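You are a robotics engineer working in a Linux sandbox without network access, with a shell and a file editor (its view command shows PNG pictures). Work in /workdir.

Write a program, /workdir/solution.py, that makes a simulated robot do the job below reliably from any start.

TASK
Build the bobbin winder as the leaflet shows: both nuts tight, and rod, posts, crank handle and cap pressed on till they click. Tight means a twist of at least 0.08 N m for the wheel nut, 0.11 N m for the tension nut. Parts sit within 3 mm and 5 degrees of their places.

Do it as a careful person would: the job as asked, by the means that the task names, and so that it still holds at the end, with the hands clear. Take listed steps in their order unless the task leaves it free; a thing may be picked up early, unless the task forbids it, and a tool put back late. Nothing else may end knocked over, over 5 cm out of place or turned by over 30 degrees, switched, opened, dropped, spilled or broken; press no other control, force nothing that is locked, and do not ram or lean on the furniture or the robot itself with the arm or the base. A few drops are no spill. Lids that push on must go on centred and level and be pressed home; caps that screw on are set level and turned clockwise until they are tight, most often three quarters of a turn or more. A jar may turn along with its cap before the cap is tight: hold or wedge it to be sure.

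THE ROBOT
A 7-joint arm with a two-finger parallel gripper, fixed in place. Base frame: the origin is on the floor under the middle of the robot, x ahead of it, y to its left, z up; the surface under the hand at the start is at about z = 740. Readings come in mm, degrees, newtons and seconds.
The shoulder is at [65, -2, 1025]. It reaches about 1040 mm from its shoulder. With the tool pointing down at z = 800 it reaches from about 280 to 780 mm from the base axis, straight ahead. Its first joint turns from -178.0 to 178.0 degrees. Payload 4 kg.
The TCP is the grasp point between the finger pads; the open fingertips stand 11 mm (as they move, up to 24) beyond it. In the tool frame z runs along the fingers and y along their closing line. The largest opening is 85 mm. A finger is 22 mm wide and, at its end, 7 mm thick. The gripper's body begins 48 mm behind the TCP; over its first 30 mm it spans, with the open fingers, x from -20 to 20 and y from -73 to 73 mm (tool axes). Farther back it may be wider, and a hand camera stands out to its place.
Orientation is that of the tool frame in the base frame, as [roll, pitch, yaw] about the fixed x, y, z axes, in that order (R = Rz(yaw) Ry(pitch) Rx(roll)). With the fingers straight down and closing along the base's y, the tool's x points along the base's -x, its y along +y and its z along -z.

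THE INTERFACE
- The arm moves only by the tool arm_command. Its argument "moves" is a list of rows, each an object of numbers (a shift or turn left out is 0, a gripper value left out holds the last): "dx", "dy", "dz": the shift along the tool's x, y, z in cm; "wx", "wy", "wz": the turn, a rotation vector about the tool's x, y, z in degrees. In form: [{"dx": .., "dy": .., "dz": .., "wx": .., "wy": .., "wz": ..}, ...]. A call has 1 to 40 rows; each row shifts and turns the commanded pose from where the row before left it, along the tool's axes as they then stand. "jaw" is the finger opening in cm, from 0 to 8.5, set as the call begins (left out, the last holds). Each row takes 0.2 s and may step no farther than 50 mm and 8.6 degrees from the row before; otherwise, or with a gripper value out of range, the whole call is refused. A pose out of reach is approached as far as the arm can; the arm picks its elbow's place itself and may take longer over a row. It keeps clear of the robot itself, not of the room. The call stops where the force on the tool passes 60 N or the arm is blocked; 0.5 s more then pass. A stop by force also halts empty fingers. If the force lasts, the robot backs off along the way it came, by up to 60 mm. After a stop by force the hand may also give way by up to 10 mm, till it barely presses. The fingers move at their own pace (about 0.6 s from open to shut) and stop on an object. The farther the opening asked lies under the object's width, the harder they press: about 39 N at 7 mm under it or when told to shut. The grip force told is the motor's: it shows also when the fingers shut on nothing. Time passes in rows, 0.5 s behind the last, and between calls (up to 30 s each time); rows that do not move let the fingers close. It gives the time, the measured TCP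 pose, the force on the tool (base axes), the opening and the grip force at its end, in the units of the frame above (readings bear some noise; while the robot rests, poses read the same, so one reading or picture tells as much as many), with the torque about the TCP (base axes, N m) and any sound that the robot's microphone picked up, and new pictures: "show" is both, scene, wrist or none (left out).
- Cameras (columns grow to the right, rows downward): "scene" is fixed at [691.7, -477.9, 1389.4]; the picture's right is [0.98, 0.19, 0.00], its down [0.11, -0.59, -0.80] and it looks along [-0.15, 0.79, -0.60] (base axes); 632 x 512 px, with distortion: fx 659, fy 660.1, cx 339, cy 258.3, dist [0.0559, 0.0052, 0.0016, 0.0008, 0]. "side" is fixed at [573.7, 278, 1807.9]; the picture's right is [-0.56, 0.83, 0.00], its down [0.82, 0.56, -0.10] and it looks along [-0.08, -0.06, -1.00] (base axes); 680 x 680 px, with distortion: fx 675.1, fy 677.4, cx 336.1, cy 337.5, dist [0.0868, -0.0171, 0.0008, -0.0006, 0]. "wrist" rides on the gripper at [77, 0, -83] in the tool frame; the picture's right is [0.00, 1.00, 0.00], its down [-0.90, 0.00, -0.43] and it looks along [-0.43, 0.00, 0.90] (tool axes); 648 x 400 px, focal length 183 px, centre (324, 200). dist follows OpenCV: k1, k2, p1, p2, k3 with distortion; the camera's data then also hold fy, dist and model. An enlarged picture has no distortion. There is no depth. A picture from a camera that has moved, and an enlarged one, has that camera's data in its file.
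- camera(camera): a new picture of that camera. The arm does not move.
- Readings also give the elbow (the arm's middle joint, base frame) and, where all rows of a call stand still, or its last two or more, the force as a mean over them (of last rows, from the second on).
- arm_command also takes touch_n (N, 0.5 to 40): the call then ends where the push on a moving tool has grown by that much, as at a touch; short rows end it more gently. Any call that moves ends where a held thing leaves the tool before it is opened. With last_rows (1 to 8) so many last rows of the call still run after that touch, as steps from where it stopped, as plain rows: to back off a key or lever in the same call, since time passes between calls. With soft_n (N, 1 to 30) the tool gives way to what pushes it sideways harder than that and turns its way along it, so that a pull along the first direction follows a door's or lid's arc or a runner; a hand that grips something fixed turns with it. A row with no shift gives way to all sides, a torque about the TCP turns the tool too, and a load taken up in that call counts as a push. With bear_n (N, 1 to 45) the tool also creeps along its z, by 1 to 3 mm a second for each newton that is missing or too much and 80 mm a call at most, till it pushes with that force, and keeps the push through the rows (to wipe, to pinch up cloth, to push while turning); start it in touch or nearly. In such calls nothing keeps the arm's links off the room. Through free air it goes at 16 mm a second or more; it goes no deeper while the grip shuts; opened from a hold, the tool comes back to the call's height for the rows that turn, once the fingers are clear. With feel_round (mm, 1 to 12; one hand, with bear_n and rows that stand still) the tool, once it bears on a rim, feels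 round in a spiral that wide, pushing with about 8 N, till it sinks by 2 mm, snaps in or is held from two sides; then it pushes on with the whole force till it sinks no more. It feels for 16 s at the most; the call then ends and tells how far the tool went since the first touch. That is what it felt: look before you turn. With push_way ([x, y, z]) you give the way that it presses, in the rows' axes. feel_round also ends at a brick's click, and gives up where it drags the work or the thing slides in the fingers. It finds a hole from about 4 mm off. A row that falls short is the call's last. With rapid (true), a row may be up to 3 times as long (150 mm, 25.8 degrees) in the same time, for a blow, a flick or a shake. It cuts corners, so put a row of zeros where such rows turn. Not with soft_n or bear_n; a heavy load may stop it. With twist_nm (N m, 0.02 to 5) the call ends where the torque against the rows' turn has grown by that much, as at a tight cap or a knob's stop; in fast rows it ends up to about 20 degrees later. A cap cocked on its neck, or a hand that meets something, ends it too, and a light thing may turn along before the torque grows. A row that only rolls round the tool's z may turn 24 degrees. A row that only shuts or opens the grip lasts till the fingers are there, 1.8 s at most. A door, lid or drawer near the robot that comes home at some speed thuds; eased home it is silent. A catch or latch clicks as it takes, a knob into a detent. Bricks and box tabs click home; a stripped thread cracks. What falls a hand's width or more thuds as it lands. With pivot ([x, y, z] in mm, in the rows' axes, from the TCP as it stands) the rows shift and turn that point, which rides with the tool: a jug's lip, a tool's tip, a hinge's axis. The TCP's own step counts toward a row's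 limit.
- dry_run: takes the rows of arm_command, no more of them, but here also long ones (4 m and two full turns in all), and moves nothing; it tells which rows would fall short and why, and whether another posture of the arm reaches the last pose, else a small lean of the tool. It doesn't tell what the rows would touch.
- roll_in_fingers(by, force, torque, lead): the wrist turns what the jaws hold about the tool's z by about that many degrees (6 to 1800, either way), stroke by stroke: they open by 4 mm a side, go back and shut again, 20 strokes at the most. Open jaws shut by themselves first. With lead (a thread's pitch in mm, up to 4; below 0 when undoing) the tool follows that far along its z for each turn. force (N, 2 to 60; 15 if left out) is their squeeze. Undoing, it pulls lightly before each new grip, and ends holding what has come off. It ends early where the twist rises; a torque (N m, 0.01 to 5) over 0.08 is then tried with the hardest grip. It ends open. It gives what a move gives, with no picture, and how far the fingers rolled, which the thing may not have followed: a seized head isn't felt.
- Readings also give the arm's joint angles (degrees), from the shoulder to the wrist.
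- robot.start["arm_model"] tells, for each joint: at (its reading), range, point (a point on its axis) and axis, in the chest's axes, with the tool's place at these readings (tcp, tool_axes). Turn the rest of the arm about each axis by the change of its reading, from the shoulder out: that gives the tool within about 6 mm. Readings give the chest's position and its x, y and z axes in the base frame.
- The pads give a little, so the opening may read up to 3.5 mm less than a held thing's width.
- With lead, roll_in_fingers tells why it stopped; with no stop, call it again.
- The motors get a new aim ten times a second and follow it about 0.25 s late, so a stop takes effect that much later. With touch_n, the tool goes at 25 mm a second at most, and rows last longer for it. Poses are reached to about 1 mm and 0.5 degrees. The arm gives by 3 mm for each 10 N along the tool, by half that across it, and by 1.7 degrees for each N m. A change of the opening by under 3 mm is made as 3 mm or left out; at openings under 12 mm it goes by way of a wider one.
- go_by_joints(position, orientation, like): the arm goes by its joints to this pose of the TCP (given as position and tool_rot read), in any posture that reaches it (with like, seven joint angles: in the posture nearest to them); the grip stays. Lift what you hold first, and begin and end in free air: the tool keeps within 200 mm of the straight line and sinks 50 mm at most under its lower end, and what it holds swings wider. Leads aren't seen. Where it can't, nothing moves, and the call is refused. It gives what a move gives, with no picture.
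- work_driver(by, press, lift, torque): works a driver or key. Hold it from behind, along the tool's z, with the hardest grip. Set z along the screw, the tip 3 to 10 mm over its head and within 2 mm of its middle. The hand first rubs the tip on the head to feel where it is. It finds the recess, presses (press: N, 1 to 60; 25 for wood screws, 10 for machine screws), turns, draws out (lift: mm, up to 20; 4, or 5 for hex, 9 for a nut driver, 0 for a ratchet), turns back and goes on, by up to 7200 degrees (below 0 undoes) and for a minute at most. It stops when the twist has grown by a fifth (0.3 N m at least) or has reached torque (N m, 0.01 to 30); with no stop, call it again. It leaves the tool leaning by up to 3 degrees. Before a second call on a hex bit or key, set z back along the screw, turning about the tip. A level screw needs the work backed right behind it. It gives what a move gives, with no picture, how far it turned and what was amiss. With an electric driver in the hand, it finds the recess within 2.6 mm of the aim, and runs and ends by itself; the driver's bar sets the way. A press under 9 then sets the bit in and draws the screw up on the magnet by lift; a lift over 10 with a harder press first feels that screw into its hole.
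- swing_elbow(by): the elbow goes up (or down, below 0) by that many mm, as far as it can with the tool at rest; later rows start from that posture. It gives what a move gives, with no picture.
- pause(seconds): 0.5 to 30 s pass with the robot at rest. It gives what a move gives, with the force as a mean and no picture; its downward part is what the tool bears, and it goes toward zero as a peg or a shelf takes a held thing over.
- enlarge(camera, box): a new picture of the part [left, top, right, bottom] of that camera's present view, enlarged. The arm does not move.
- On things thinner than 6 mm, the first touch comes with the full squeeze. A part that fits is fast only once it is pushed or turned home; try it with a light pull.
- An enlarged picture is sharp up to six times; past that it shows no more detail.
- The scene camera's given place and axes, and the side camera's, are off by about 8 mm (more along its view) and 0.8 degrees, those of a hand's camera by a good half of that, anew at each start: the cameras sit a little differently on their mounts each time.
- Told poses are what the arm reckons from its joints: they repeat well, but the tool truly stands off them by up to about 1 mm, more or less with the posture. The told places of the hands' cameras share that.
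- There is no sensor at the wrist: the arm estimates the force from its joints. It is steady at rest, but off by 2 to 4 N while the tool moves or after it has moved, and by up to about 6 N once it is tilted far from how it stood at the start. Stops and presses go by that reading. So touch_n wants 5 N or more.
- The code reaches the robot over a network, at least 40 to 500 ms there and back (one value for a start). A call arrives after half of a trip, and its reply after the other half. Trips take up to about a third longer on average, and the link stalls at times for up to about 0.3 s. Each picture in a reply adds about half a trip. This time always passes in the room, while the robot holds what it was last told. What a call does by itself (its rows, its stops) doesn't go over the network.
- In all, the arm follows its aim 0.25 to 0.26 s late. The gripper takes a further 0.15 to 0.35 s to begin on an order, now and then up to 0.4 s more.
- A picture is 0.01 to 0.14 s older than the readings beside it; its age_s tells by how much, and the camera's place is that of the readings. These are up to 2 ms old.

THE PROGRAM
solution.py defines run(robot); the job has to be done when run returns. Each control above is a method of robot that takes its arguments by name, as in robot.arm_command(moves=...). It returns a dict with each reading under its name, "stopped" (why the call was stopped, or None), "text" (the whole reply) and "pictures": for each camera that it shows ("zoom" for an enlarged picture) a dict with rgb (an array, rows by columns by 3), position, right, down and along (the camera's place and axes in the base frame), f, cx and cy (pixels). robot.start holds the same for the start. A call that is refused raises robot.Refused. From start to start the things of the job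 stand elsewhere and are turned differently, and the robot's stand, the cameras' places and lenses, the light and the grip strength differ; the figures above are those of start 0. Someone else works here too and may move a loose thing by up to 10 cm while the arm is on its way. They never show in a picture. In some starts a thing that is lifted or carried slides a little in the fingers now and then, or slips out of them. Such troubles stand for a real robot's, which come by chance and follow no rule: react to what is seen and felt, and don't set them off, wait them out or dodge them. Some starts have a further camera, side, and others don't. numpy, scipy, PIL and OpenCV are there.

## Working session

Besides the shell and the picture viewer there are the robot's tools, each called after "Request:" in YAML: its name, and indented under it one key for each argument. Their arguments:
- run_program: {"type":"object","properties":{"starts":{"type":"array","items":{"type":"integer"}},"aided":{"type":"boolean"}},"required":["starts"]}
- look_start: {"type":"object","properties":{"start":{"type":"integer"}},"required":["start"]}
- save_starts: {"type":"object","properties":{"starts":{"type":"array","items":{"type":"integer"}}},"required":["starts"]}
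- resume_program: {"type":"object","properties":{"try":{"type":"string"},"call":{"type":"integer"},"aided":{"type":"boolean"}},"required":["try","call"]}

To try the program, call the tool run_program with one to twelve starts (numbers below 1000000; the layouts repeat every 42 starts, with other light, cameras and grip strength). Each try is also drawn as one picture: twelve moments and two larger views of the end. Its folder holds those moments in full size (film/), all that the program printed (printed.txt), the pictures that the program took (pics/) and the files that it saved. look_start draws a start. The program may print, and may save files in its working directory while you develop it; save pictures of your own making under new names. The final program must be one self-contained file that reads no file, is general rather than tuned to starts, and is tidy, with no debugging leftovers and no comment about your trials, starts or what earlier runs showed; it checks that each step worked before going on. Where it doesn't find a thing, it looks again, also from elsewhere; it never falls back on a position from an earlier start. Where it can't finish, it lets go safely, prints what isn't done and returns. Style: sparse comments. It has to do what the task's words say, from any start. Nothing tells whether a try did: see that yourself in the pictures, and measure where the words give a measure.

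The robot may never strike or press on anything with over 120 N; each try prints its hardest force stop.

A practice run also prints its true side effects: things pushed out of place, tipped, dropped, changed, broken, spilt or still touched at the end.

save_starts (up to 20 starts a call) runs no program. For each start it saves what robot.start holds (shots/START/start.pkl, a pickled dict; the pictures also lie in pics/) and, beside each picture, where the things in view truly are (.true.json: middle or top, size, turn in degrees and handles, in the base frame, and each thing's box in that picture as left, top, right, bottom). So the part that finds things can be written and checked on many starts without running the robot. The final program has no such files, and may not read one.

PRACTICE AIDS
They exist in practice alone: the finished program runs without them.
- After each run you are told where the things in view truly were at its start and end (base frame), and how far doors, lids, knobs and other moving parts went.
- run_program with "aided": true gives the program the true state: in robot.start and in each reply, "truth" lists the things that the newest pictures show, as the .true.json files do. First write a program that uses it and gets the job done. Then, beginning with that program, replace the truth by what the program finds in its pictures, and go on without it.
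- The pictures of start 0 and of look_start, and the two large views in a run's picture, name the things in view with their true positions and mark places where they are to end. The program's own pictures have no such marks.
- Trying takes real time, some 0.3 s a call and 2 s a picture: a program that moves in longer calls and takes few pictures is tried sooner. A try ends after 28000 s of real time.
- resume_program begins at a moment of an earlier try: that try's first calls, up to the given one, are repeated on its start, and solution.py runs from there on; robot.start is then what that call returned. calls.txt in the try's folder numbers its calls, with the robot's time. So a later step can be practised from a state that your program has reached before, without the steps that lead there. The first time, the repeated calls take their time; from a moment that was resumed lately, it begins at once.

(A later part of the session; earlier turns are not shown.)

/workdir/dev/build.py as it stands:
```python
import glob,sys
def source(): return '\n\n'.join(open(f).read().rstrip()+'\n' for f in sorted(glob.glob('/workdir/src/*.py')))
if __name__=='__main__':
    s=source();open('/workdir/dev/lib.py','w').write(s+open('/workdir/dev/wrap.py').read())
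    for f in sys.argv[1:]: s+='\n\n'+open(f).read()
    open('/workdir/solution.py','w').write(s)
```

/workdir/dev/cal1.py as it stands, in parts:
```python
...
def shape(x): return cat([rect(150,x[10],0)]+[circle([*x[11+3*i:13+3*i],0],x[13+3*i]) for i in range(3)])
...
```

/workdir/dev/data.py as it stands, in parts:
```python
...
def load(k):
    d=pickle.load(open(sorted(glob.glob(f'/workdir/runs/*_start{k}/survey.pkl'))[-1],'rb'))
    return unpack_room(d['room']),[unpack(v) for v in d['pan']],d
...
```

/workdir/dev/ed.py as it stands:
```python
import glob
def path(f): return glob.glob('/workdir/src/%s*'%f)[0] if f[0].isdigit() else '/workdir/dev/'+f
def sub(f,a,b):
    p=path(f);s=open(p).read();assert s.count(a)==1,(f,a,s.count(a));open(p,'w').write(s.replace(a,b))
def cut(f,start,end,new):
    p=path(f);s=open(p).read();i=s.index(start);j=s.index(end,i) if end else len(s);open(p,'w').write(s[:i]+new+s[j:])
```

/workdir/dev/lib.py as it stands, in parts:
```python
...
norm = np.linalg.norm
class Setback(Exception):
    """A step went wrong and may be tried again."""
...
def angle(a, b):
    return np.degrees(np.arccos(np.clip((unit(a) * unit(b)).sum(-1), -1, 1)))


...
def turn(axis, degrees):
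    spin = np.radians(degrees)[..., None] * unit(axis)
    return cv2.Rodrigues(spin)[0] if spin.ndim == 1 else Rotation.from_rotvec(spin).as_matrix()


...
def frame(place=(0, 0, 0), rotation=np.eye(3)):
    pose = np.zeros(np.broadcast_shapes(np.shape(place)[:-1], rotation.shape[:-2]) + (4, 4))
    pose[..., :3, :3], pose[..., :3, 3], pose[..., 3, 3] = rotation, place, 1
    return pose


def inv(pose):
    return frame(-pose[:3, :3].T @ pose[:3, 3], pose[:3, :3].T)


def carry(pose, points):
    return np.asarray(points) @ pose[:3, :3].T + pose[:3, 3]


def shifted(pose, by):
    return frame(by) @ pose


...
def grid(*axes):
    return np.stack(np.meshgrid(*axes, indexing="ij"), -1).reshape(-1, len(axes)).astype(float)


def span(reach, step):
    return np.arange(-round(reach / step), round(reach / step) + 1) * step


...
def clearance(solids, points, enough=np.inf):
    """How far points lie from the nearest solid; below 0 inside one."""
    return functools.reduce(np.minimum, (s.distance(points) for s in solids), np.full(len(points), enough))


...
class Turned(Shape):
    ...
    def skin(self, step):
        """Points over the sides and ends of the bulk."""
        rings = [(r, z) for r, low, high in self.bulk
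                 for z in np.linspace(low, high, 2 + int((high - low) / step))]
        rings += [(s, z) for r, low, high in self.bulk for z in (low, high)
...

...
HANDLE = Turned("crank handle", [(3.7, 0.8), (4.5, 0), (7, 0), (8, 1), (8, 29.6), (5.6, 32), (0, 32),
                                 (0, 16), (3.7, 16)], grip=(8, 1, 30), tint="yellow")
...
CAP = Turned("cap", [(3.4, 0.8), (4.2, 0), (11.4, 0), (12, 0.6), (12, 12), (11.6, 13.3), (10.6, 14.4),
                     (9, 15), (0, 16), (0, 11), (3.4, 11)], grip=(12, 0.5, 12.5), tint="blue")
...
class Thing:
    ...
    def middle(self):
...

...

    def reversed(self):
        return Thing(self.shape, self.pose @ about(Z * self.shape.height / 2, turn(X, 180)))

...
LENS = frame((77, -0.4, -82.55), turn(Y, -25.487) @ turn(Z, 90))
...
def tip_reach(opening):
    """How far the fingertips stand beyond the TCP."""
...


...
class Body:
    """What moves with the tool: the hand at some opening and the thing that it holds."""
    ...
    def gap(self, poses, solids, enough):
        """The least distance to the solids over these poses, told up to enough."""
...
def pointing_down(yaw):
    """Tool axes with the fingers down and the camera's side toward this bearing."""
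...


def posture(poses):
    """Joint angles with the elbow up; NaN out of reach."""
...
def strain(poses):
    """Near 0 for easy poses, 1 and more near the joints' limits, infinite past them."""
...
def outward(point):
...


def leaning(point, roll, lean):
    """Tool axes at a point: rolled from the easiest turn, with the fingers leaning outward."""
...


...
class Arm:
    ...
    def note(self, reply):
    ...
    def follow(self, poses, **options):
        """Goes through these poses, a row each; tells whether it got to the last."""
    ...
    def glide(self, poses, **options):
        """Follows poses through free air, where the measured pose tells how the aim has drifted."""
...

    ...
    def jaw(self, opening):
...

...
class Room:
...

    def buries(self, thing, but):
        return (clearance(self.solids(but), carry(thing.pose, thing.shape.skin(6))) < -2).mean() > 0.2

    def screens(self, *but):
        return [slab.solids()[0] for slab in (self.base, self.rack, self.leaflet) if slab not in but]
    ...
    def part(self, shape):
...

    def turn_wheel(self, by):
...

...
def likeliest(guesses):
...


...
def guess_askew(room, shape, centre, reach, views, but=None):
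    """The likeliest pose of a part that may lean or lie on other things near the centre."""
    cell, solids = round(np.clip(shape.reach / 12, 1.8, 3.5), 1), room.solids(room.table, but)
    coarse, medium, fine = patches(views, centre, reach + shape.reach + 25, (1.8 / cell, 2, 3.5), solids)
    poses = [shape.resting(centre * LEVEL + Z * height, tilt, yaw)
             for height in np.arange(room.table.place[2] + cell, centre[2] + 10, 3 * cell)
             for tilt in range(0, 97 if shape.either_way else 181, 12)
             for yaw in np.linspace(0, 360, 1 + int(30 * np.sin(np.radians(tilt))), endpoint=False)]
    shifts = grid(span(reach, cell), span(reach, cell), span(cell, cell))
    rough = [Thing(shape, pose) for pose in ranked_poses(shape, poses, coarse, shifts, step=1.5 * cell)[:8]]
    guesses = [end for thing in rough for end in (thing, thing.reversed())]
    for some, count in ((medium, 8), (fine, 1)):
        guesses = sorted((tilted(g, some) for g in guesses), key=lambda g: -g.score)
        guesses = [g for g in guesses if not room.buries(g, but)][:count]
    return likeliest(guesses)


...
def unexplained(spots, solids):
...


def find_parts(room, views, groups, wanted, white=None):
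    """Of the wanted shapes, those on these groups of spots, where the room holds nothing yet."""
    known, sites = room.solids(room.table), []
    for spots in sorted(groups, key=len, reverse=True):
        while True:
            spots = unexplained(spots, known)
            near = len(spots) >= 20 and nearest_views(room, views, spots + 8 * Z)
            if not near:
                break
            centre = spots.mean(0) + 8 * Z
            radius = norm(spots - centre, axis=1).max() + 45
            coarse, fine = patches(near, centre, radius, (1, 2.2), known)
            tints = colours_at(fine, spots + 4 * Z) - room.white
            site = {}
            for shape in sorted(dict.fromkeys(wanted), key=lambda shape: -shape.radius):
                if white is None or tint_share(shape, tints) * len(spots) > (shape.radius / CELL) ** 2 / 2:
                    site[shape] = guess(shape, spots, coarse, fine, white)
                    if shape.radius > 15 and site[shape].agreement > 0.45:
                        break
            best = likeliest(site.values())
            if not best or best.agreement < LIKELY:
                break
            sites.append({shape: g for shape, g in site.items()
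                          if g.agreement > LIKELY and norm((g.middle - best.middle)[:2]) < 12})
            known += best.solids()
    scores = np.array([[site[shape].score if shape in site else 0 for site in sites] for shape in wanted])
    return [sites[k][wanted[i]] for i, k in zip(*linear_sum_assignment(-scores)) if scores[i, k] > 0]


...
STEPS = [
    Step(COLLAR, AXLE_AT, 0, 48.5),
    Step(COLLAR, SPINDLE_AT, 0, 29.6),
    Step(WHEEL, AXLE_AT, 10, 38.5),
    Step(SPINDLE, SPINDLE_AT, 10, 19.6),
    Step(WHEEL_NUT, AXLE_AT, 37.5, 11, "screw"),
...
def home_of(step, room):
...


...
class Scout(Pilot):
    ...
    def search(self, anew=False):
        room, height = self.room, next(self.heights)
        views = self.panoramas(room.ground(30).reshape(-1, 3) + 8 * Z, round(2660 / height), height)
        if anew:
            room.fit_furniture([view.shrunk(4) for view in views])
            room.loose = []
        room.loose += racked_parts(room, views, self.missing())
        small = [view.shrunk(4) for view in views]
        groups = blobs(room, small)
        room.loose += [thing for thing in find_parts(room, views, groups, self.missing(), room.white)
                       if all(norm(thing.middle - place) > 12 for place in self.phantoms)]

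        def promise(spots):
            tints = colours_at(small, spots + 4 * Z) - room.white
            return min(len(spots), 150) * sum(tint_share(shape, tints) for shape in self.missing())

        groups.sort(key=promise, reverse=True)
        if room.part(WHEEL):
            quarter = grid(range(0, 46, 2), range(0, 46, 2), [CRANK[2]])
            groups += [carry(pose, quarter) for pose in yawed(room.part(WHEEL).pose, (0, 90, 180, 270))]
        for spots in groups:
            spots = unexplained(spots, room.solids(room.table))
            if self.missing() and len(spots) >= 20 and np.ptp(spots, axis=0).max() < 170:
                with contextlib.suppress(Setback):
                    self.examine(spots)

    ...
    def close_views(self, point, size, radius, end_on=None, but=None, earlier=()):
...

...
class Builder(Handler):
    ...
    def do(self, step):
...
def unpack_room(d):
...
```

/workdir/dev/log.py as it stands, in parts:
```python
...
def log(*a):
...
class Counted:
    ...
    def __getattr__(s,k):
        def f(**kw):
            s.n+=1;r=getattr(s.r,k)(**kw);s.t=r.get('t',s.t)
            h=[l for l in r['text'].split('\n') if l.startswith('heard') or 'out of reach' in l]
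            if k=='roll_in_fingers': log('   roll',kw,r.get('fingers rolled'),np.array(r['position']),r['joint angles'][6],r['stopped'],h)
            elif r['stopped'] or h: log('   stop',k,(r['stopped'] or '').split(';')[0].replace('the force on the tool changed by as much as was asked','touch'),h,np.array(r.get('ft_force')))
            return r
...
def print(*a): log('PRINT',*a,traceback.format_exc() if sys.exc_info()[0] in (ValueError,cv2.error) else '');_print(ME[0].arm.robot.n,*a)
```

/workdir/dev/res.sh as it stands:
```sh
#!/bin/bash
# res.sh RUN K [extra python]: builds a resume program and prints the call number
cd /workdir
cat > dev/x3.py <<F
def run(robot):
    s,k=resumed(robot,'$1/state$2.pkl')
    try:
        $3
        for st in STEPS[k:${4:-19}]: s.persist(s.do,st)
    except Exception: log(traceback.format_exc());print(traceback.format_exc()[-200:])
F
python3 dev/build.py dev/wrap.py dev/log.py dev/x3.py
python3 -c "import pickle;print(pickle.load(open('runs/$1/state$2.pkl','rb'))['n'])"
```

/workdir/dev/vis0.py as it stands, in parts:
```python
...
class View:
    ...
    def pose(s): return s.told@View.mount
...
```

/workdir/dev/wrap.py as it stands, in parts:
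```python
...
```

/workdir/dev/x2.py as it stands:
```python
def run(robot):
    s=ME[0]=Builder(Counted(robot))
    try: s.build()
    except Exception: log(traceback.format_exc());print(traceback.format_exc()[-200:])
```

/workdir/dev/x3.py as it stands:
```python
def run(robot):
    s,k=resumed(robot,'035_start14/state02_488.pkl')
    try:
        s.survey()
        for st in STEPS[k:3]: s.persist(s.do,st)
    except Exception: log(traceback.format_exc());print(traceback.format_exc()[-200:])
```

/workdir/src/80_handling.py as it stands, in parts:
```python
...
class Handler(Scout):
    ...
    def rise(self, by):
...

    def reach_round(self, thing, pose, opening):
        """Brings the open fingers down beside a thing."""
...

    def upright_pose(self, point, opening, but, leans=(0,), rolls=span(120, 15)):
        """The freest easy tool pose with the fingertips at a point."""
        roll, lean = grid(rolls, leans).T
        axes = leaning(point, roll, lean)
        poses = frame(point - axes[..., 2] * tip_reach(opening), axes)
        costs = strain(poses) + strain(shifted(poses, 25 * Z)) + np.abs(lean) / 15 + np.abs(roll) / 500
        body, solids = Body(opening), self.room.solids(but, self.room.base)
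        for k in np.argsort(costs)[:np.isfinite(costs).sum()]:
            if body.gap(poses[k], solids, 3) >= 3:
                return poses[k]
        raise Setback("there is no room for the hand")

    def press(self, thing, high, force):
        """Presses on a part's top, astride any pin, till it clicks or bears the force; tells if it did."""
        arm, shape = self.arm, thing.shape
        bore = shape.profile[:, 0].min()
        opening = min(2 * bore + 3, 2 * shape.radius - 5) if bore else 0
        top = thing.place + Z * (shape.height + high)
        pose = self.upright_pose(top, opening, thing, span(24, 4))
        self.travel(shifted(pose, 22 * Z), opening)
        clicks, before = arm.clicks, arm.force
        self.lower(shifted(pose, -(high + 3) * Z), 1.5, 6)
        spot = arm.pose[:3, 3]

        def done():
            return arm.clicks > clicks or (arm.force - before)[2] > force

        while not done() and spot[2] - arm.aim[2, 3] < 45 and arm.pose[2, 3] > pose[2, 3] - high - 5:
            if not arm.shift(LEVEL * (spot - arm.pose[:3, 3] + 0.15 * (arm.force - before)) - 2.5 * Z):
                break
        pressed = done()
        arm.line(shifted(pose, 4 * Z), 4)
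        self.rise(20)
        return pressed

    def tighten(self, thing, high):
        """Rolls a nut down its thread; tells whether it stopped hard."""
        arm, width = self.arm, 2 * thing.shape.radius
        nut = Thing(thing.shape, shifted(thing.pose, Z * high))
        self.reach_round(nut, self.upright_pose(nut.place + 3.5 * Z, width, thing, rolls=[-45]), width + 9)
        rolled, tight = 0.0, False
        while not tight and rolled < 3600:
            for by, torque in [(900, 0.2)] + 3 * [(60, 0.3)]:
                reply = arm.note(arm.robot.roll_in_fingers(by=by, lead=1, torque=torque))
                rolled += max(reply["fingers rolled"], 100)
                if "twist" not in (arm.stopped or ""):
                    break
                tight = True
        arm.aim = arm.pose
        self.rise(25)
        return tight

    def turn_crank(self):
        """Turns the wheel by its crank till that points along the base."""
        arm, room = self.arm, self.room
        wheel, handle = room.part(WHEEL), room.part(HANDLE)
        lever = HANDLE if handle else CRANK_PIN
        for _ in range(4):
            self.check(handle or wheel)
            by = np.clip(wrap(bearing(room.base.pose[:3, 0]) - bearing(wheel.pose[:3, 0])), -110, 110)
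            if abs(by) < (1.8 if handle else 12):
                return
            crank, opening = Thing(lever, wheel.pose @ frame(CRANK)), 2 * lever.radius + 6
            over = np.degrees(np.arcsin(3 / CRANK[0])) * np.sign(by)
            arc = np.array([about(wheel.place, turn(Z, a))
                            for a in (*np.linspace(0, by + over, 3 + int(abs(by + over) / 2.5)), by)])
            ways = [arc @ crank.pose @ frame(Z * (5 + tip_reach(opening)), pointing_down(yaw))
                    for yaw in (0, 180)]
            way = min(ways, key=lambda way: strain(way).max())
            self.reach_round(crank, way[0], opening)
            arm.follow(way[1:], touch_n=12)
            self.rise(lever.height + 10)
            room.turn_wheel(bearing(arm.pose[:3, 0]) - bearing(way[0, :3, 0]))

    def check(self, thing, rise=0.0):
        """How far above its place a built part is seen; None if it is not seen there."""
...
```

View /workdir/dev/m.png

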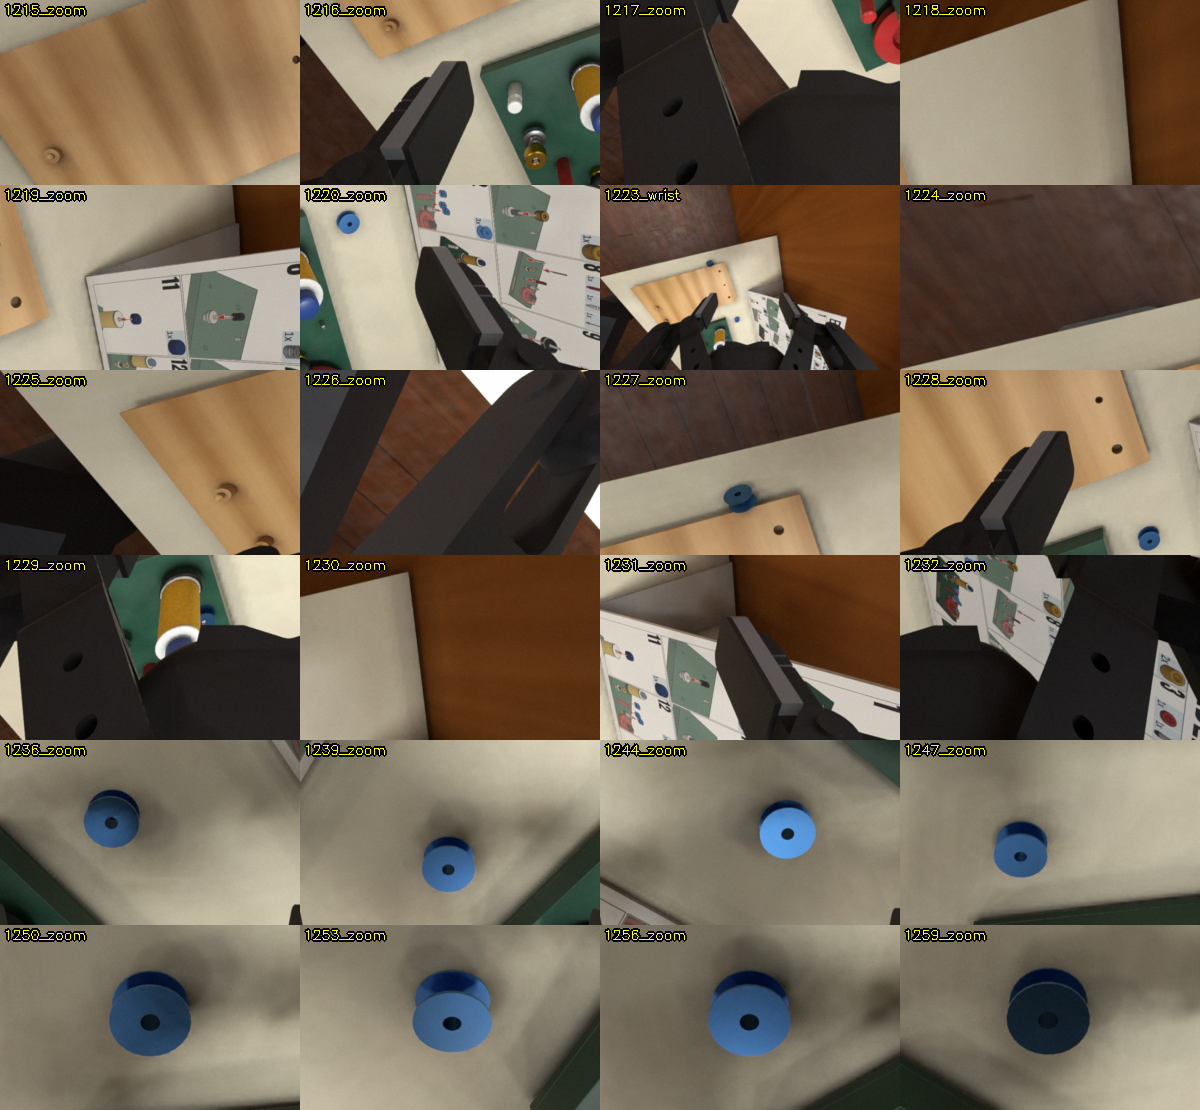

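```bash
cd /workdir/dev && python3 - <<'F'
from ed import *
sub('60','''    def buries(self, thing, but):
        return (clearance(self.solids(but), carry(thing.pose, thing.shape.skin(6))) < -2).mean() > 0.2

''','')
sub('20','''    def reversed(self):''','''    def buried(self, solids):
        gaps = clearance(solids, np.vstack([self.middle, carry(self.pose, self.shape.skin(6))]))
        return gaps[0] < 0 or (gaps < -2).mean() > 0.2

    def reversed(self):''')
sub('62',"if not room.buries(g, but)]","if not g.buried(room.solids(but))]")
sub('62',"""            best = likeliest(site.values())
""","""            best = likeliest(g for g in site.values() if not g.buried(known))
""")
sub('75',"""        groups.sort(key=promise, reverse=True)
""","""        groups = [unexplained(spots, room.solids(room.table)) for spots in groups]
        groups = sorted(filter(len, groups), key=promise, reverse=True)
""")
s=open('../src/80_handling.py').read()
a=s.index('    def upright_pose(');b=s.index('    def press(')
s=s[:a]+'''    def free_way(self, point, opening, but, rolls, turns=(0,)):
        """Easy and free tool poses with the fingertips at a point, turned about the vertical there."""
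        roll, lean = grid(rolls, LEANS).T
        axes = turn(Z, turns) @ leaning(point, roll, lean)[:, None]
        ways = frame(point - axes[..., 2] * tip_reach(opening), axes)
        costs = (strain(ways) + strain(shifted(ways, 25 * Z))).max(1) + np.abs(lean) / 15 + np.abs(roll) / 500
        body, solids = Body(opening), self.room.solids(but, self.room.base)
        for k in np.argsort(costs)[:np.isfinite(costs).sum()]:
            if body.gap(ways[k], solids, 3) >= 3:
                return ways[k]
        raise Setback("there is no room for the hand")

'''+s[b:]
s=s.replace("pose = self.upright_pose(top, opening, thing, span(24, 4))","pose, = self.free_way(top, opening, thing, span(120, 15))")
a=s.index('    def tighten(');b=s.index('    def turn_crank(')
s=s[:a]+'''    def tighten(self, thing, high):
        """Turns a nut down its thread; tells whether it stopped hard."""
        nut, width = Thing(thing.shape, shifted(thing.pose, Z * high)), 2 * thing.shape.radius
        upright = frame(nut.place + Z * (3.5 + tip_reach(width)), leaning(nut.place, -45, 0))
        if np.isfinite(strain(upright) + strain(shifted(upright, 25 * Z))):
            self.reach_round(nut, upright, width + 9)
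            tight = self.roll_nut()
        else:
            stroke = self.free_way(nut.place + 5 * Z, width, thing, [0], -span(45, 7.5))
            self.reach_round(nut, stroke[0], width + 9)
            tight = self.swing_nut(stroke, width, high)
        self.rise(25)
        return tight

    def roll_nut(self):
        arm, rolled, tight = self.arm, 0.0, False
        while not tight and rolled < 3600:
            for by, torque in [(900, 0.2)] + 3 * [(60, 0.3)]:
                reply = arm.note(arm.robot.roll_in_fingers(by=by, lead=LEAD, torque=torque))
                rolled += max(reply["fingers rolled"], 100)
                if "twist" not in (arm.stopped or ""):
                    break
                tight = True
        arm.aim = arm.pose
        return tight

    def swing_nut(self, stroke, width, high):
        """Turns a nut with a leaning hand, by a quarter turn to the stroke."""
        arm, sunk, stops = self.arm, 0.0, 0
        stroke = shifted(stroke, np.linspace(0, -LEAD / 4, len(stroke))[:, None] * Z)
        while stops < 3 and sunk < high + 3:
            way = shifted(stroke, -min(sunk, high) * Z)
            arm.jaw(width - 4)
            arm.follow(way[1:], twist_nm=0.22)
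            stops = stops + 1 if "twist" in (arm.stopped or "") else 0
            sunk += 0 if stops else LEAD / 4
            arm.jaw(width + 9)
            arm.glide(way[norm(way - arm.aim, axis=(1, 2)).argmin()::-1])
        return stops > 0

'''+s[b:]
s=s.replace('''            ways = [arc @ crank.pose @ frame(Z * (5 + tip_reach(opening)), pointing_down(yaw))
                    for yaw in (0, 180)]
            way = min(ways, key=lambda way: strain(way).max())
''','''            holds = arc @ crank.pose @ frame(Z * (lever.height - 5))
            yaw, lean = grid((0, 180), LEANS).T
            tilts = turn(np.cross(outward(wheel.place), Z), lean)
            axes = tilts[:, None] @ holds[:, :3, :3] @ pointing_down(yaw)[:, None]
            ways = frame(holds[:, :3, 3] - axes[..., 2] * (tip_reach(opening) - 4), axes)
            way = ways[(strain(ways).max(1) + np.abs(lean) / 15).argmin()]
''')
s=s.replace('''PECKS = ''','''LEAD = 1.0  # of the nuts' threads
LEANS = span(32, 4)
PECKS = ''',1)
open('../src/80_handling.py','w').write(s)
F
grep -n "def stroke" ../src/*.py
```

```text
../src/20_shapes.py:9:def stroke(a, b, step):
```

```bash
cd /workdir/dev && python3 - <<'F'
import re
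s=open('../src/80_handling.py').read()
s=s.replace('by a quarter turn to the stroke','a quarter turn at a time')
s=re.sub(r'\bstroke\b','arc',s);open('../src/80_handling.py','w').write(s)
s=open('log.py').read()
s=s.replace("            elif r['stopped'] or h:","            elif 'twist_nm' in kw: log('   swing',np.array(r['position']),r['tool_rot'][2],'F',np.array(r['ft_force']),'M',np.array(r['moment']),r['grip_width'],r['gripper_force'],r['stopped'],h)\n            elif r['stopped'] or h:")
open('log.py','w').write(s)
F
cd .. && python3 dev/build.py dev/wrap.py dev/log.py dev/x2.py && cd dev && OMP_NUM_THREADS=1 python3 t24.py 044_start19 044_start53 044_start46 044_start49 044_start52 044_start58
```

```text
044_start19 32s mean 0.631 missing [] []
044_start53 24s mean 0.616 missing [] []
044_start46 29s mean 0.610 missing [] []
044_start49 25s mean 0.605 missing [] []
044_start52 26s mean 0.609 missing [] []
044_start58 24s mean 0.617 missing [] []
```

Request:
run_program:
  starts: [30,31,72,73]
  aided: true

```text
start 30: the program ran to its end; ended at 1600 s after 1036 calls; force stops 0; side effects: none; picture: runs/048_start30/film.png
truly, at the start (base frame, mm): winder base middle [533.0, 165.0, 775.0], turned -50.0 degrees; brass collar middle [170.0, 282.0, 745.0], turned 175.0 degrees; brass collar middle [421.0, 351.0, 761.0], turned 67.0 degrees; drive wheel middle [779.0, -41.0, 753.0], turned -138.0 degrees; tyred spindle middle [428.0, 569.0, 764.0], turned 42.0 degrees; tension disc middle [250.0, 300.0, 766.0], turned -45.0 degrees; tension disc middle [291.0, 259.0, 766.0], turned -45.0 degrees; tension spring middle [221.0, 228.0, 748.0], turned -63.0 degrees; spool seat middle [652.0, -7.0, 744.0], turned -39.0 degrees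; large spool middle [582.0, -82.0, 769.0], turned -164.0 degrees; metal bobbin middle [332.0, 515.0, 753.0], turned -77.0 degrees; metal bobbin middle [547.0, 328.0, 745.0], turned -107.0 degrees; metal bobbin middle [327.0, 228.0, 745.0], turned 49.0 degrees; wheel nut middle [204.0, 391.0, 753.0], turned -146.0 degrees; crank handle middle [705.0, -108.0, 748.0], turned 53.0 degrees; tension nut middle [226.0, 444.0, 746.0], turned 99.0 degrees
truly, at the end (base frame, mm): winder base middle [533.0, 165.0, 775.0], turned -50.0 degrees; brass collar middle [559.0, 147.0, 767.0], turned 78.0 degrees; brass collar middle [599.0, 99.0, 767.0], turned 18.0 degrees; drive wheel middle [599.0, 99.0, 785.0], turned 153.0 degrees; tyred spindle middle [559.0, 146.0, 796.0], turned -10.0 degrees; tension disc middle [250.0, 300.0, 766.0], turned -45.0 degrees; tension disc middle [291.0, 259.0, 766.0], turned -45.0 degrees; tension spring middle [221.0, 228.0, 748.0], turned -63.0 degrees; spool seat middle [652.0, -7.0, 744.0], turned -39.0 degrees; large spool middle [582.0, -82.0, 769.0], turned -164.0 degrees; metal bobbin middle [332.0, 515.0, 753.0], turned -77.0 degrees; metal bobbin middle [547.0, 328.0, 745.0], turned -107.0 degrees; metal bobbin middle [327.0, 228.0, 745.0], turned 49.0 degrees; wheel nut middle [599.0, 100.0, 806.0], turned 32.0 degrees; crank handle middle [705.0, -108.0, 748.0], turned 53.0 degrees; tension nut middle [226.0, 444.0, 746.0], turned 99.0 degrees
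334 Setback: Expected `rot_vec` to have shape (3,) or (N, 3), got (34, 49, 3).
479 Setback: Expected `rot_vec` to have shape (3,) or (N, 3), got (34, 49, 3).
609 Setback: Expected `rot_vec` to have shape (3,) or (N, 3), got (34, 49, 3).
771 Setback: Expected `rot_vec` to have shape (3,) or (N, 3), got (34, 49, 3).
889 Setback: Expected `rot_vec` to have shape (3,) or (N, 3), got (34, 49, 3).
1034 Setback: Expected `rot_vec` to have shape (3,) or (N, 3), got (34, 49, 3).
1034 Not done: crank handle, tension disc, tension disc, tension spring, tension nut, white post, red post, spool rod, spool seat, large spool, cap, metal bobbin, metal bobbin, metal bobbin

start 31: the program ran to its end; ended at 920 s after 880 calls; force stops 0; side effects: none; picture: runs/048_start31/film.png
truly, at the start (base frame, mm): winder base middle [650.0, 305.0, 775.0], turned 0.0 degrees; brass collar middle [256.0, 368.0, 745.0], turned 46.0 degrees; brass collar middle [475.0, 201.0, 745.0], turned 29.0 degrees; drive wheel middle [890.0, 200.0, 753.0], turned -95.0 degrees; tyred spindle middle [426.0, 148.0, 764.0], turned -105.0 degrees; tension disc middle [375.0, 193.0, 766.0], turned 1.0 degrees; tension disc middle [433.0, 194.0, 766.0], turned 1.0 degrees; tension spring middle [278.0, 172.0, 748.0], turned -45.0 degrees; spool seat middle [720.0, 169.0, 744.0], turned 62.0 degrees; large spool middle [918.0, 378.0, 769.0], turned 141.0 degrees; metal bobbin middle [636.0, 136.0, 745.0], turned 86.0 degrees; metal bobbin middle [497.0, 464.0, 745.0], turned -167.0 degrees; metal bobbin middle [573.0, 134.0, 745.0], turned 83.0 degrees; wheel nut middle [549.0, 201.0, 746.0], turned -180.0 degrees; crank handle middle [729.0, 414.0, 748.0], turned 31.0 degrees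; tension nut middle [322.0, 488.0, 746.0], turned 117.0 degrees
truly, at the end (base frame, mm): winder base middle [650.0, 305.0, 775.0], turned 0.0 degrees; brass collar middle [681.0, 313.0, 767.0], turned -96.0 degrees; brass collar middle [742.0, 313.0, 767.0], turned -180.0 degrees; drive wheel middle [742.0, 313.0, 785.0], turned -52.0 degrees; tyred spindle middle [681.0, 313.0, 796.0], turned -1.0 degrees; tension disc middle [375.0, 193.0, 766.0], turned 1.0 degrees; tension disc middle [433.0, 194.0, 766.0], turned 1.0 degrees; tension spring middle [278.0, 172.0, 748.0], turned -45.0 degrees; spool seat middle [720.0, 169.0, 744.0], turned 62.0 degrees; large spool middle [918.0, 378.0, 769.0], turned 141.0 degrees; metal bobbin middle [636.0, 136.0, 745.0], turned 86.0 degrees; metal bobbin middle [497.0, 464.0, 745.0], turned -167.0 degrees; metal bobbin middle [573.0, 134.0, 745.0], turned 83.0 degrees; wheel nut middle [742.0, 313.0, 812.0], turned 90.0 degrees; crank handle middle [729.0, 414.0, 748.0], turned 31.0 degrees; tension nut middle [322.0, 488.0, 746.0], turned 117.0 degrees
285 Setback: Expected `rot_vec` to have shape (3,) or (N, 3), got (17, 13, 3).
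409 Setback: Expected `rot_vec` to have shape (3,) or (N, 3), got (17, 13, 3).
514 Setback: Expected `rot_vec` to have shape (3,) or (N, 3), got (17, 13, 3).
658 Setback: Expected `rot_vec` to have shape (3,) or (N, 3), got (17, 13, 3).
754 Setback: Expected `rot_vec` to have shape (3,) or (N, 3), got (17, 13, 3).
878 Setback: Expected `rot_vec` to have shape (3,) or (N, 3), got (17, 13, 3).
878 Not done: wheel nut, crank handle, tension disc, tension disc, tension spring, tension nut, white post, red post, spool rod, spool seat, large spool, cap, metal bobbin, metal bobbin, metal bobbin

start 72: the program ran to its end; ended at 1945 s after 1456 calls; force stops 0; side effects: none; picture: runs/048_start72/film.png
truly, at the start (base frame, mm): winder base middle [533.0, 165.0, 775.0], turned -50.0 degrees; brass collar middle [170.0, 282.0, 745.0], turned 175.0 degrees; brass collar middle [421.0, 351.0, 761.0], turned 67.0 degrees; drive wheel middle [779.0, -41.0, 753.0], turned -138.0 degrees; tyred spindle middle [428.0, 569.0, 764.0], turned 42.0 degrees; tension disc middle [250.0, 300.0, 766.0], turned -45.0 degrees; tension disc middle [291.0, 259.0, 766.0], turned -45.0 degrees; tension spring middle [221.0, 228.0, 748.0], turned -63.0 degrees; spool seat middle [652.0, -7.0, 744.0], turned -39.0 degrees; large spool middle [582.0, -82.0, 769.0], turned -164.0 degrees; metal bobbin middle [332.0, 515.0, 753.0], turned -77.0 degrees; metal bobbin middle [547.0, 328.0, 745.0], turned -107.0 degrees; metal bobbin middle [327.0, 228.0, 745.0], turned 49.0 degrees; wheel nut middle [204.0, 391.0, 753.0], turned -146.0 degrees; crank handle middle [705.0, -108.0, 748.0], turned 53.0 degrees; tension nut middle [226.0, 444.0, 746.0], turned 99.0 degrees
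truly, at the end (base frame, mm): winder base middle [533.0, 164.0, 775.0], turned -50.0 degrees; brass collar middle [559.0, 147.0, 767.0], turned 78.0 degrees; brass collar middle [599.0, 100.0, 767.0], turned 19.0 degrees; drive wheel middle [599.0, 100.0, 785.0], turned -148.0 degrees; tyred spindle middle [559.0, 146.0, 796.0], turned -12.0 degrees; tension disc middle [250.0, 300.0, 766.0], turned -45.0 degrees; tension disc middle [291.0, 259.0, 766.0], turned -45.0 degrees; tension spring middle [221.0, 228.0, 748.0], turned -63.0 degrees; spool seat middle [652.0, -7.0, 744.0], turned -39.0 degrees; large spool middle [582.0, -82.0, 769.0], turned -164.0 degrees; metal bobbin middle [332.0, 515.0, 753.0], turned -76.0 degrees; metal bobbin middle [547.0, 328.0, 745.0], turned -107.0 degrees; metal bobbin middle [327.0, 228.0, 745.0], turned 49.0 degrees; wheel nut middle [599.0, 100.0, 806.0], turned 33.0 degrees; crank handle middle [705.0, -108.0, 748.0], turned 53.0 degrees; tension nut middle [226.0, 444.0, 746.0], turned 99.0 degrees
452 Setback: Expected `rot_vec` to have shape (3,) or (N, 3), got (34, 44, 3).
663 Setback: Expected `rot_vec` to have shape (3,) or (N, 3), got (34, 44, 3).
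851 Setback: Expected `rot_vec` to have shape (3,) or (N, 3), got (34, 44, 3).
1073 Setback: Expected `rot_vec` to have shape (3,) or (N, 3), got (34, 44, 3).
1248 Setback: Expected `rot_vec` to have shape (3,) or (N, 3), got (34, 44, 3).
1454 Setback: Expected `rot_vec` to have shape (3,) or (N, 3), got (34, 44, 3).
1454 Not done: crank handle, tension disc, tension disc, tension spring, tension nut, white post, red post, spool rod, spool seat, large spool, cap, metal bobbin, metal bobbin, metal bobbin

start 73: the program ran to its end; ended at 792 s after 929 calls; force stops 0; side effects: none; picture: runs/048_start73/film.png
truly, at the start (base frame, mm): winder base middle [650.0, 305.0, 775.0], turned 0.0 degrees; brass collar middle [256.0, 368.0, 745.0], turned 46.0 degrees; brass collar middle [475.0, 201.0, 745.0], turned 29.0 degrees; drive wheel middle [890.0, 200.0, 753.0], turned -95.0 degrees; tyred spindle middle [426.0, 148.0, 764.0], turned -105.0 degrees; tension disc middle [375.0, 193.0, 766.0], turned 1.0 degrees; tension disc middle [433.0, 194.0, 766.0], turned 1.0 degrees; tension spring middle [278.0, 172.0, 748.0], turned -45.0 degrees; spool seat middle [720.0, 169.0, 744.0], turned 62.0 degrees; large spool middle [918.0, 378.0, 769.0], turned 141.0 degrees; metal bobbin middle [636.0, 136.0, 745.0], turned 86.0 degrees; metal bobbin middle [497.0, 464.0, 745.0], turned -167.0 degrees; metal bobbin middle [573.0, 134.0, 745.0], turned 83.0 degrees; wheel nut middle [549.0, 201.0, 746.0], turned -180.0 degrees; crank handle middle [729.0, 414.0, 748.0], turned 31.0 degrees; tension nut middle [322.0, 488.0, 746.0], turned 117.0 degrees
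truly, at the end (base frame, mm): winder base middle [650.0, 305.0, 775.0], turned 0.0 degrees; brass collar middle [680.0, 313.0, 767.0], turned -96.0 degrees; brass collar middle [742.0, 313.0, 767.0], turned -180.0 degrees; drive wheel middle [742.0, 313.0, 785.0], turned -52.0 degrees; tyred spindle middle [681.0, 312.0, 796.0], turned -1.0 degrees; tension disc middle [375.0, 193.0, 766.0], turned 1.0 degrees; tension disc middle [433.0, 194.0, 766.0], turned 1.0 degrees; tension spring middle [278.0, 172.0, 748.0], turned -45.0 degrees; spool seat middle [720.0, 169.0, 744.0], turned 62.0 degrees; large spool middle [918.0, 378.0, 769.0], turned 141.0 degrees; metal bobbin middle [636.0, 136.0, 745.0], turned 86.0 degrees; metal bobbin middle [497.0, 464.0, 745.0], turned -167.0 degrees; metal bobbin middle [573.0, 134.0, 745.0], turned 83.0 degrees; wheel nut middle [742.0, 313.0, 812.0], turned 90.0 degrees; crank handle middle [729.0, 414.0, 748.0], turned 31.0 degrees; tension nut middle [322.0, 488.0, 746.0], turned 117.0 degrees
297 Setback: Expected `rot_vec` to have shape (3,) or (N, 3), got (17, 13, 3).
433 Setback: Expected `rot_vec` to have shape (3,) or (N, 3), got (17, 13, 3).
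548 Setback: Expected `rot_vec` to have shape (3,) or (N, 3), got (17, 13, 3).
696 Setback: Expected `rot_vec` to have shape (3,) or (N, 3), got (17, 13, 3).
794 Setback: Expected `rot_vec` to have shape (3,) or (N, 3), got (17, 13, 3).
927 Setback: Expected `rot_vec` to have shape (3,) or (N, 3), got (17, 13, 3).
927 Not done: wheel nut, crank handle, tension disc, tension disc, tension spring, tension nut, white post, red post, spool rod, spool seat, large spool, cap, metal bobbin, metal bobbin, metal bobbin
```

```bash
cd /workdir/dev && python3 - <<'F'
from ed import *
sub('10',"""    return cv2.Rodrigues(spin)[0] if spin.ndim == 1 else Rotation.from_rotvec(spin).as_matrix()
""","""    if spin.ndim == 1:
        return cv2.Rodrigues(spin)[0]
    return Rotation.from_rotvec(spin.reshape(-1, 3)).as_matrix().reshape(*spin.shape, 3)
""")
F
cd .. && python3 dev/build.py && cd dev && cat > t26.py <<'F'
# whole job on a kinematic mock (no vision): RUN [dx dy] shifts the room
from lib import *
class FakeArm(Arm):
    def __init__(s,aim): s.aim=s.pose=aim;s.opening=85.;s.force=np.zeros(3);s.stopped=None;s.clicks=0;s.bad=[];s.n=0
    joints=property(lambda s:np.nan_to_num(posture(s.aim)))
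    def follow(s,poses,**o):
        poses=np.array(poses);s.stopped=None
        if 'jaw' in o: s.opening=o['jaw']*10
        w=np.array([s.aim,*poses])
        for a,b in zip(w,w[1:]):
            d=inv(a)@b;assert norm(d[:3,3])<=50 and np.degrees(Rotation.from_matrix(d[:3,:3]).magnitude())<=8.6
        q=posture(poses)
        if np.isnan(q).any(): s.bad.append('REACH')
        elif (q[:,5]>118).any() or (np.abs(q[:,6])>175).any(): s.bad.append('JOINT')
        if not o.get('touch_n') and not o.get('twist_nm') and norm((w[0]-w[-1])[:2,3])>20:
            g=Body(s.opening,S.held).gap(poses,S.room.solids(),5)
            if g<3: s.bad.append('GAP%.0f'%g)
        s.aim=s.pose=poses[-1]
        if 'twist_nm' in o:
            s.n+=1
            if s.n>24: s.stopped='twist'
        return True
    def jaw(s,o): s.opening=max(o,S.w)
    def rest(s): pass
    def look(s,p,r): return type('V',(),dict(eye=(s.pose@LENS)[:3,3]))
    def go_by_joints(s,p): s.aim=s.pose=p;return True
class Mock(Builder):
    def __init__(s,d): s.arm=FakeArm(d['aim']);s.room=unpack_room(d['room']);s.held=None;s.to_do=list(STEPS);s.w=0;s.out=[]
    def inspect(s,t): s.close_views(t.middle,t.top-t.middle[2],30,t.axis if t.lies and t.shape in(HANDLE,CAP) else None,t)
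    def check(s,t,rise=0): s.close_views(t.middle,t.shape.height/2,30,but=t);return 0.
    def gauge(s,*a): return .5
    def glance_at_base(s): pass
    def take(s,t,p): s.w=p.width;s.out.append('%.1f(%d>%d%s)'%(p.cost,angle(p.take.pose[:3,2],-Z),angle(p.leave.pose[:3,2],-Z),' d%d'%p.leave.drop if p.leave.drop else ''));super().take(t,p)
    def roll_nut(s): s.out.append('roll');return True
    def free_way(s,*a): w=super().free_way(*a);s.out.append('lean%.0f'%angle(w[0,:3,2],-Z));s.arm.n=0;return w
    def press(s,*a): super().press(*a);return True
    def turn_crank(s):
        for y in (170,-170,90,-90,20):
            s.room.turn_wheel(y if not s.room.part(HANDLE) else y/6);super().turn_crank()
        s.out.append('crank%.0f'%angle(s.arm.aim[:3,2],-Z))
d=pickle.load(open('../runs/%s/state00.pkl'%sys.argv[1],'rb'));S=Mock(d);r=S.room;by=np.array([*map(float,sys.argv[2:4] or (0,0)),0])
for t in [r.table,r.base,r.rack,r.leaflet,*r.loose]: t.pose=shifted(t.pose,by)
S.arm.aim=S.arm.pose=frame(np.array([450.,0,1100]),leaning(np.array([450.,0,1100]),0,0))
for st in STEPS+[None]:
    try: S.do(st) if st else S.turn_crank()
    except Setback as e:
        S.out.append('!!'+str(e));S.held=None
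        if len(r.built)+len(S.to_do)==len(STEPS): r.built.append(home_of(st,r));r.loose.remove(next(t for t in r.loose if t.shape is st.shape))
        S.to_do.pop(0)
    print(st.shape.name.split()[-1] if st else 'end',*S.out,*S.arm.bad,end=' | ',flush=True);S.out=[];S.arm.bad=[]
print()
F
export OMP_NUM_THREADS=1; python3 t26.py 048_start31; python3 t26.py 048_start31 40 30;  python3 t26.py 048_start30; grep -h "survey missing\|examine" ../runs/048_start30/log.txt ../runs/048_start72/log.txt | cut -c1-170 | head -60
```

```text
collar 2.1(12>12) | collar 1.0(0>0) | wheel 2.1(31>31) | spindle 0.5(0>0) | nut 1.2(12>12) lean16 lean16 lean16 lean16 !!the wheel nut would not go home | handle crank22 5.9(24>24) 3.1(53>37) lean16 | disc 0.7(0>0) | disc 1.6(0>0 d3) | spring 1.3(12>12) | nut 0.5(0>0) roll | post 4.0(37>53) lean0 JOINT | post 0.1(0>0) lean0 | rod 0.1(0>0) lean0 | seat 2.7(31>31) | spool 2.9(53>53) | cap 0.6(0>0) lean0 | bobbin 0.7(0>0) | bobbin 0.7(0>0) | bobbin 0.8(0>0) | end crank12 | 
collar 3.4(37>37) | collar 1.5(12>12) | wheel 2.6(37>37) | spindle 0.7(12>12) | nut 1.8(24>24) lean24 lean24 lean24 lean24 !!the wheel nut would not go home | handle crank22 6.9(24>24) 3.1(53>37) lean28 | disc 0.7(0>0) | disc 1.3(0>0 d3) | spring 1.1(12>12) | nut 0.5(0>0) roll | post 3.9(0>0) 3.5(37>53) lean0 | post 0.6(12>12) lean4 | rod 0.1(0>0) lean0 | seat 2.7(31>31) | spool !!there is no way to take the large spool | cap 0.6(0>0) lean0 | bobbin 0.7(0>0) | bobbin 1.2(12>12) | bobbin 1.2(12>12) | end crank22 | 
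collar 0.8(0>0) | collar 1.5(12>12) | wheel 1.2(12>12) | spindle 0.2(0>0) | nut 0.9(0>0) roll | handle crank12 4.3(12>12) 3.2(53>37) lean0 | disc 1.2(12>12) | disc 1.8(0>0 d3) | spring 1.1(12>12) | nut 0.4(0>0) roll | post 4.0(37>53) lean0 | post 0.1(0>0) lean0 | rod 0.1(0>0) lean0 | seat 2.7(31>31) | spool 0.1(0>0) | cap 1.3(12>12) lean0 | bobbin 0.7(0>0) | bobbin 1.4(12>12) | bobbin 2.0(2>53) | end crank0 | 
149 204 examine [329. 519. 738.] 143 [('metal bobbin', 124, 0.57)]
149 204 survey missing [] [('crank handle', 90), ('white post', 90), ('metal bobbin', 124)] cpu 39.42
469 904 examine [330. 522. 738.] 160 [('metal bobbin', 55, 0.57)]
469 904 survey missing [] [('crank handle', 90), ('white post', 90), ('metal bobbin', 55)] cpu 72.69
601 1068 examine [330. 519. 738.] 135 [('metal bobbin', 55, 0.57)]
601 1068 survey missing [] [('crank handle', 90), ('white post', 90), ('metal bobbin', 55)] cpu 96.06
763 1258 examine [329. 522. 738.] 172 [('metal bobbin', 55, 0.57)]
763 1258 survey missing [] [('crank handle', 90), ('white post', 90), ('metal bobbin', 55)] cpu 122.17
879 1399 examine [329. 519. 738.] 153 [('metal bobbin', 55, 0.56)]
879 1399 survey missing [] [('crank handle', 90), ('white post', 90), ('metal bobbin', 55)] cpu 142.50
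1026 1574 examine [329. 522. 738.] 169 [('metal bobbin', 55, 0.58)]
1026 1574 survey missing [] [('crank handle', 90), ('white post', 90), ('metal bobbin', 55)] cpu 164.68
147 177 examine [332. 523. 740.] 130 [('metal bobbin', 54, 0.52)]
161 216 examine [ 568. -105.  740.] 186 []
175 244 examine [609. 569. 740.] 298 []
189 277 examine [923. 260. 740.] 299 []
206 315 examine [200. 395. 740.] 193 [('wheel nut', 136, 0.51)]
206 315 survey missing [] [('crank handle', 90), ('white post', 90), ('metal bobbin', 54), ('wheel nut', 136)] cpu 64.42
589 1042 examine [330. 521. 740.] 152 [('metal bobbin', 127, 0.51)]
589 1042 survey missing [] [('crank handle', 90), ('white post', 90), ('metal bobbin', 127)] cpu 100.78
783 1249 examine [333. 522. 740.] 138 [('metal bobbin', 127, 0.51)]
783 1249 survey missing [] [('crank handle', 90), ('white post', 90), ('metal bobbin', 127)] cpu 126.13
1005 1464 examine [332. 522. 740.] 135 [('metal bobbin', 54, 0.53)]
1005 1464 survey missing [] [('crank handle', 90), ('white post', 90), ('metal bobbin', 54)] cpu 153.57
1180 1650 examine [333. 523. 740.] 138 [('metal bobbin', 54, 0.52)]
1180 1650 survey missing [] [('crank handle', 90), ('white post', 90), ('metal bobbin', 54)] cpu 178.50
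1386 1857 examine [332. 522. 740.] 141 [('metal bobbin', 54, 0.49)]
1386 1857 survey missing [] [('crank handle', 90), ('white post', 90), ('metal bobbin', 54)] cpu 201.77
```

```bash
cd /workdir/dev && sed -i "s/s.bad.append('JOINT')/s.bad.append('JOINT %s'%np.abs(q).max(0).round())/; s/but=t);return 0\./but=t);return 6. if t.shape in(WHEEL_NUT,TENSION_NUT) and len(s.out)<2 else 0./" t26.py; export OMP_NUM_THREADS=1; python3 t26.py 048_start31; python3 - <<'F'
import pickle
s=pickle.load(open('/workdir/shots/0/start.pkl','rb'))
m=s['arm_model'];print([j['range'] for j in (m['joints'] if isinstance(m,dict) else m)])
F
cd ..; ls runs/048_start31/*.pkl; dev/res.sh 048_start31 04 pass 6
```

```text
collar 2.1(12>12) | collar 1.0(0>0) | wheel 2.1(31>31) | spindle 0.5(0>0) | nut 1.2(12>12) lean16 | handle crank22 5.9(24>24) 3.1(53>37) lean16 | disc 0.7(0>0) | disc 1.6(0>0 d3) | spring 1.3(12>12) | nut 0.5(0>0) roll | post 4.0(37>53) lean0 JOINT [ 57.  72.   0.  42.  38. 124. 132.] | post 0.1(0>0) lean0 | rod 0.1(0>0) lean0 | seat 2.7(31>31) | spool 2.9(53>53) | cap 0.6(0>0) lean0 | bobbin 0.7(0>0) | bobbin 0.7(0>0) | bobbin 0.8(0>0) | end crank12 | 
runs/048_start31/held.pkl
runs/048_start31/state00.pkl
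runs/048_start31/state01.pkl
runs/048_start31/state02.pkl
runs/048_start31/state03.pkl
runs/048_start31/state04.pkl
runs/048_start31/state04_402.pkl
runs/048_start31/state04_507.pkl
runs/048_start31/state04_651.pkl
runs/048_start31/state04_747.pkl
runs/048_start31/state04_871.pkl
runs/048_start31/survey123.pkl
runs/048_start31/survey402.pkl
runs/048_start31/survey507.pkl
runs/048_start31/survey651.pkl
runs/048_start31/survey747.pkl
runs/048_start31/survey871.pkl
253Traceback (most recent call last):
  File "<stdin>", line 3, in <module>
KeyError: 'joints'
```

```bash
cd /workdir; python3 - <<'F'
import pickle
s=pickle.load(open('/workdir/shots/0/start.pkl','rb'))
print(str(s['arm_model'])[:1200])
F
```

```text
{'at': [70.43, 18.45, -0.12, 88.76, 0.0, 72.69, 109.64], 'range': [[-175.0, 175.0], [-126.0, 126.0], [-175.0, 175.0], [2.0, 145.0], [-175.0, 175.0], [-117.0, 117.0], [-175.0, 175.0]], 'point': [[60.0, 0.0, -128.4], [65.1, -1.8, 0.0], [93.4, 58.8, 199.6], [109.7, 123.7, 399.1], [170.0, 313.5, 337.5], [203.5, 409.0, 306.1], [203.3, 409.4, 138.7]], 'axis': [[0.0, 0.0, 1.0], [-0.9422, 0.335, 0.0], [-0.106, -0.2982, -0.9486], [-0.9429, 0.3332, 0.0007], [-0.3181, -0.9007, 0.2959], [-0.9429, 0.3331, 0.0006], [0.0, -0.0019, 1.0]], 'slides': [False, False, False, False, False, False, False], 'tcp': [203.3, 409.6, -3.4], 'tool_axes': [[-1.0, -0.0032, 0.0], [-0.0032, 1.0, 0.0019], [0.0, 0.0019, -1.0]]}
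```

Request:
resume_program:
  try: "048_start31"
  call: 253
  aided: true

```text
start 31: the program ran to its end; ended at 2744 s after 2003 calls; force stops 0; side effects: none; picture: runs/049_start31/film.png
truly, at the start (base frame, mm): winder base middle [650.0, 305.0, 775.0], turned 0.0 degrees; brass collar middle [256.0, 368.0, 745.0], turned 46.0 degrees; brass collar middle [475.0, 201.0, 745.0], turned 29.0 degrees; drive wheel middle [890.0, 200.0, 753.0], turned -95.0 degrees; tyred spindle middle [426.0, 148.0, 764.0], turned -105.0 degrees; tension disc middle [375.0, 193.0, 766.0], turned 1.0 degrees; tension disc middle [433.0, 194.0, 766.0], turned 1.0 degrees; tension spring middle [278.0, 172.0, 748.0], turned -45.0 degrees; spool seat middle [720.0, 169.0, 744.0], turned 62.0 degrees; large spool middle [918.0, 378.0, 769.0], turned 141.0 degrees; metal bobbin middle [636.0, 136.0, 745.0], turned 86.0 degrees; metal bobbin middle [497.0, 464.0, 745.0], turned -167.0 degrees; metal bobbin middle [573.0, 134.0, 745.0], turned 83.0 degrees; wheel nut middle [549.0, 201.0, 746.0], turned -180.0 degrees; crank handle middle [729.0, 414.0, 748.0], turned 31.0 degrees; tension nut middle [322.0, 488.0, 746.0], turned 117.0 degrees
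truly, at the end (base frame, mm): winder base middle [650.0, 305.0, 775.0], turned 0.0 degrees; brass collar middle [681.0, 313.0, 767.0], turned -96.0 degrees; brass collar middle [742.0, 313.0, 767.0], turned -180.0 degrees; drive wheel middle [742.0, 313.0, 785.0], turned -52.0 degrees; tyred spindle middle [681.0, 313.0, 796.0], turned -1.0 degrees; tension disc middle [375.0, 193.0, 766.0], turned 1.0 degrees; tension disc middle [433.0, 194.0, 766.0], turned 1.0 degrees; tension spring middle [278.0, 172.0, 748.0], turned -45.0 degrees; spool seat middle [720.0, 169.0, 744.0], turned 62.0 degrees; large spool middle [918.0, 378.0, 769.0], turned 141.0 degrees; metal bobbin middle [636.0, 136.0, 745.0], turned 86.0 degrees; metal bobbin middle [497.0, 464.0, 745.0], turned -167.0 degrees; metal bobbin middle [573.0, 134.0, 745.0], turned 83.0 degrees; wheel nut middle [742.0, 313.0, 806.0], turned 90.0 degrees; crank handle middle [729.0, 414.0, 748.0], turned 31.0 degrees; tension nut middle [322.0, 488.0, 746.0], turned 117.0 degrees
604 Setback: the wheel nut would not go home.
905 Setback: the wheel nut would not go home.
1239 Setback: the wheel nut would not go home.
1570 Setback: the wheel nut would not go home.
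1936 Setback: the wheel nut would not go home.
2256 Setback: the wheel nut would not go home.
2256 in STEPS[k:6]: s.persist(s.do,st)
                          ~~~~~~~~~^^^^^^^^^
  File "solution.py", line 2048, in persist
    raise Setback("too many setbacks")
<run_path>.Setback: too many setbacks
```

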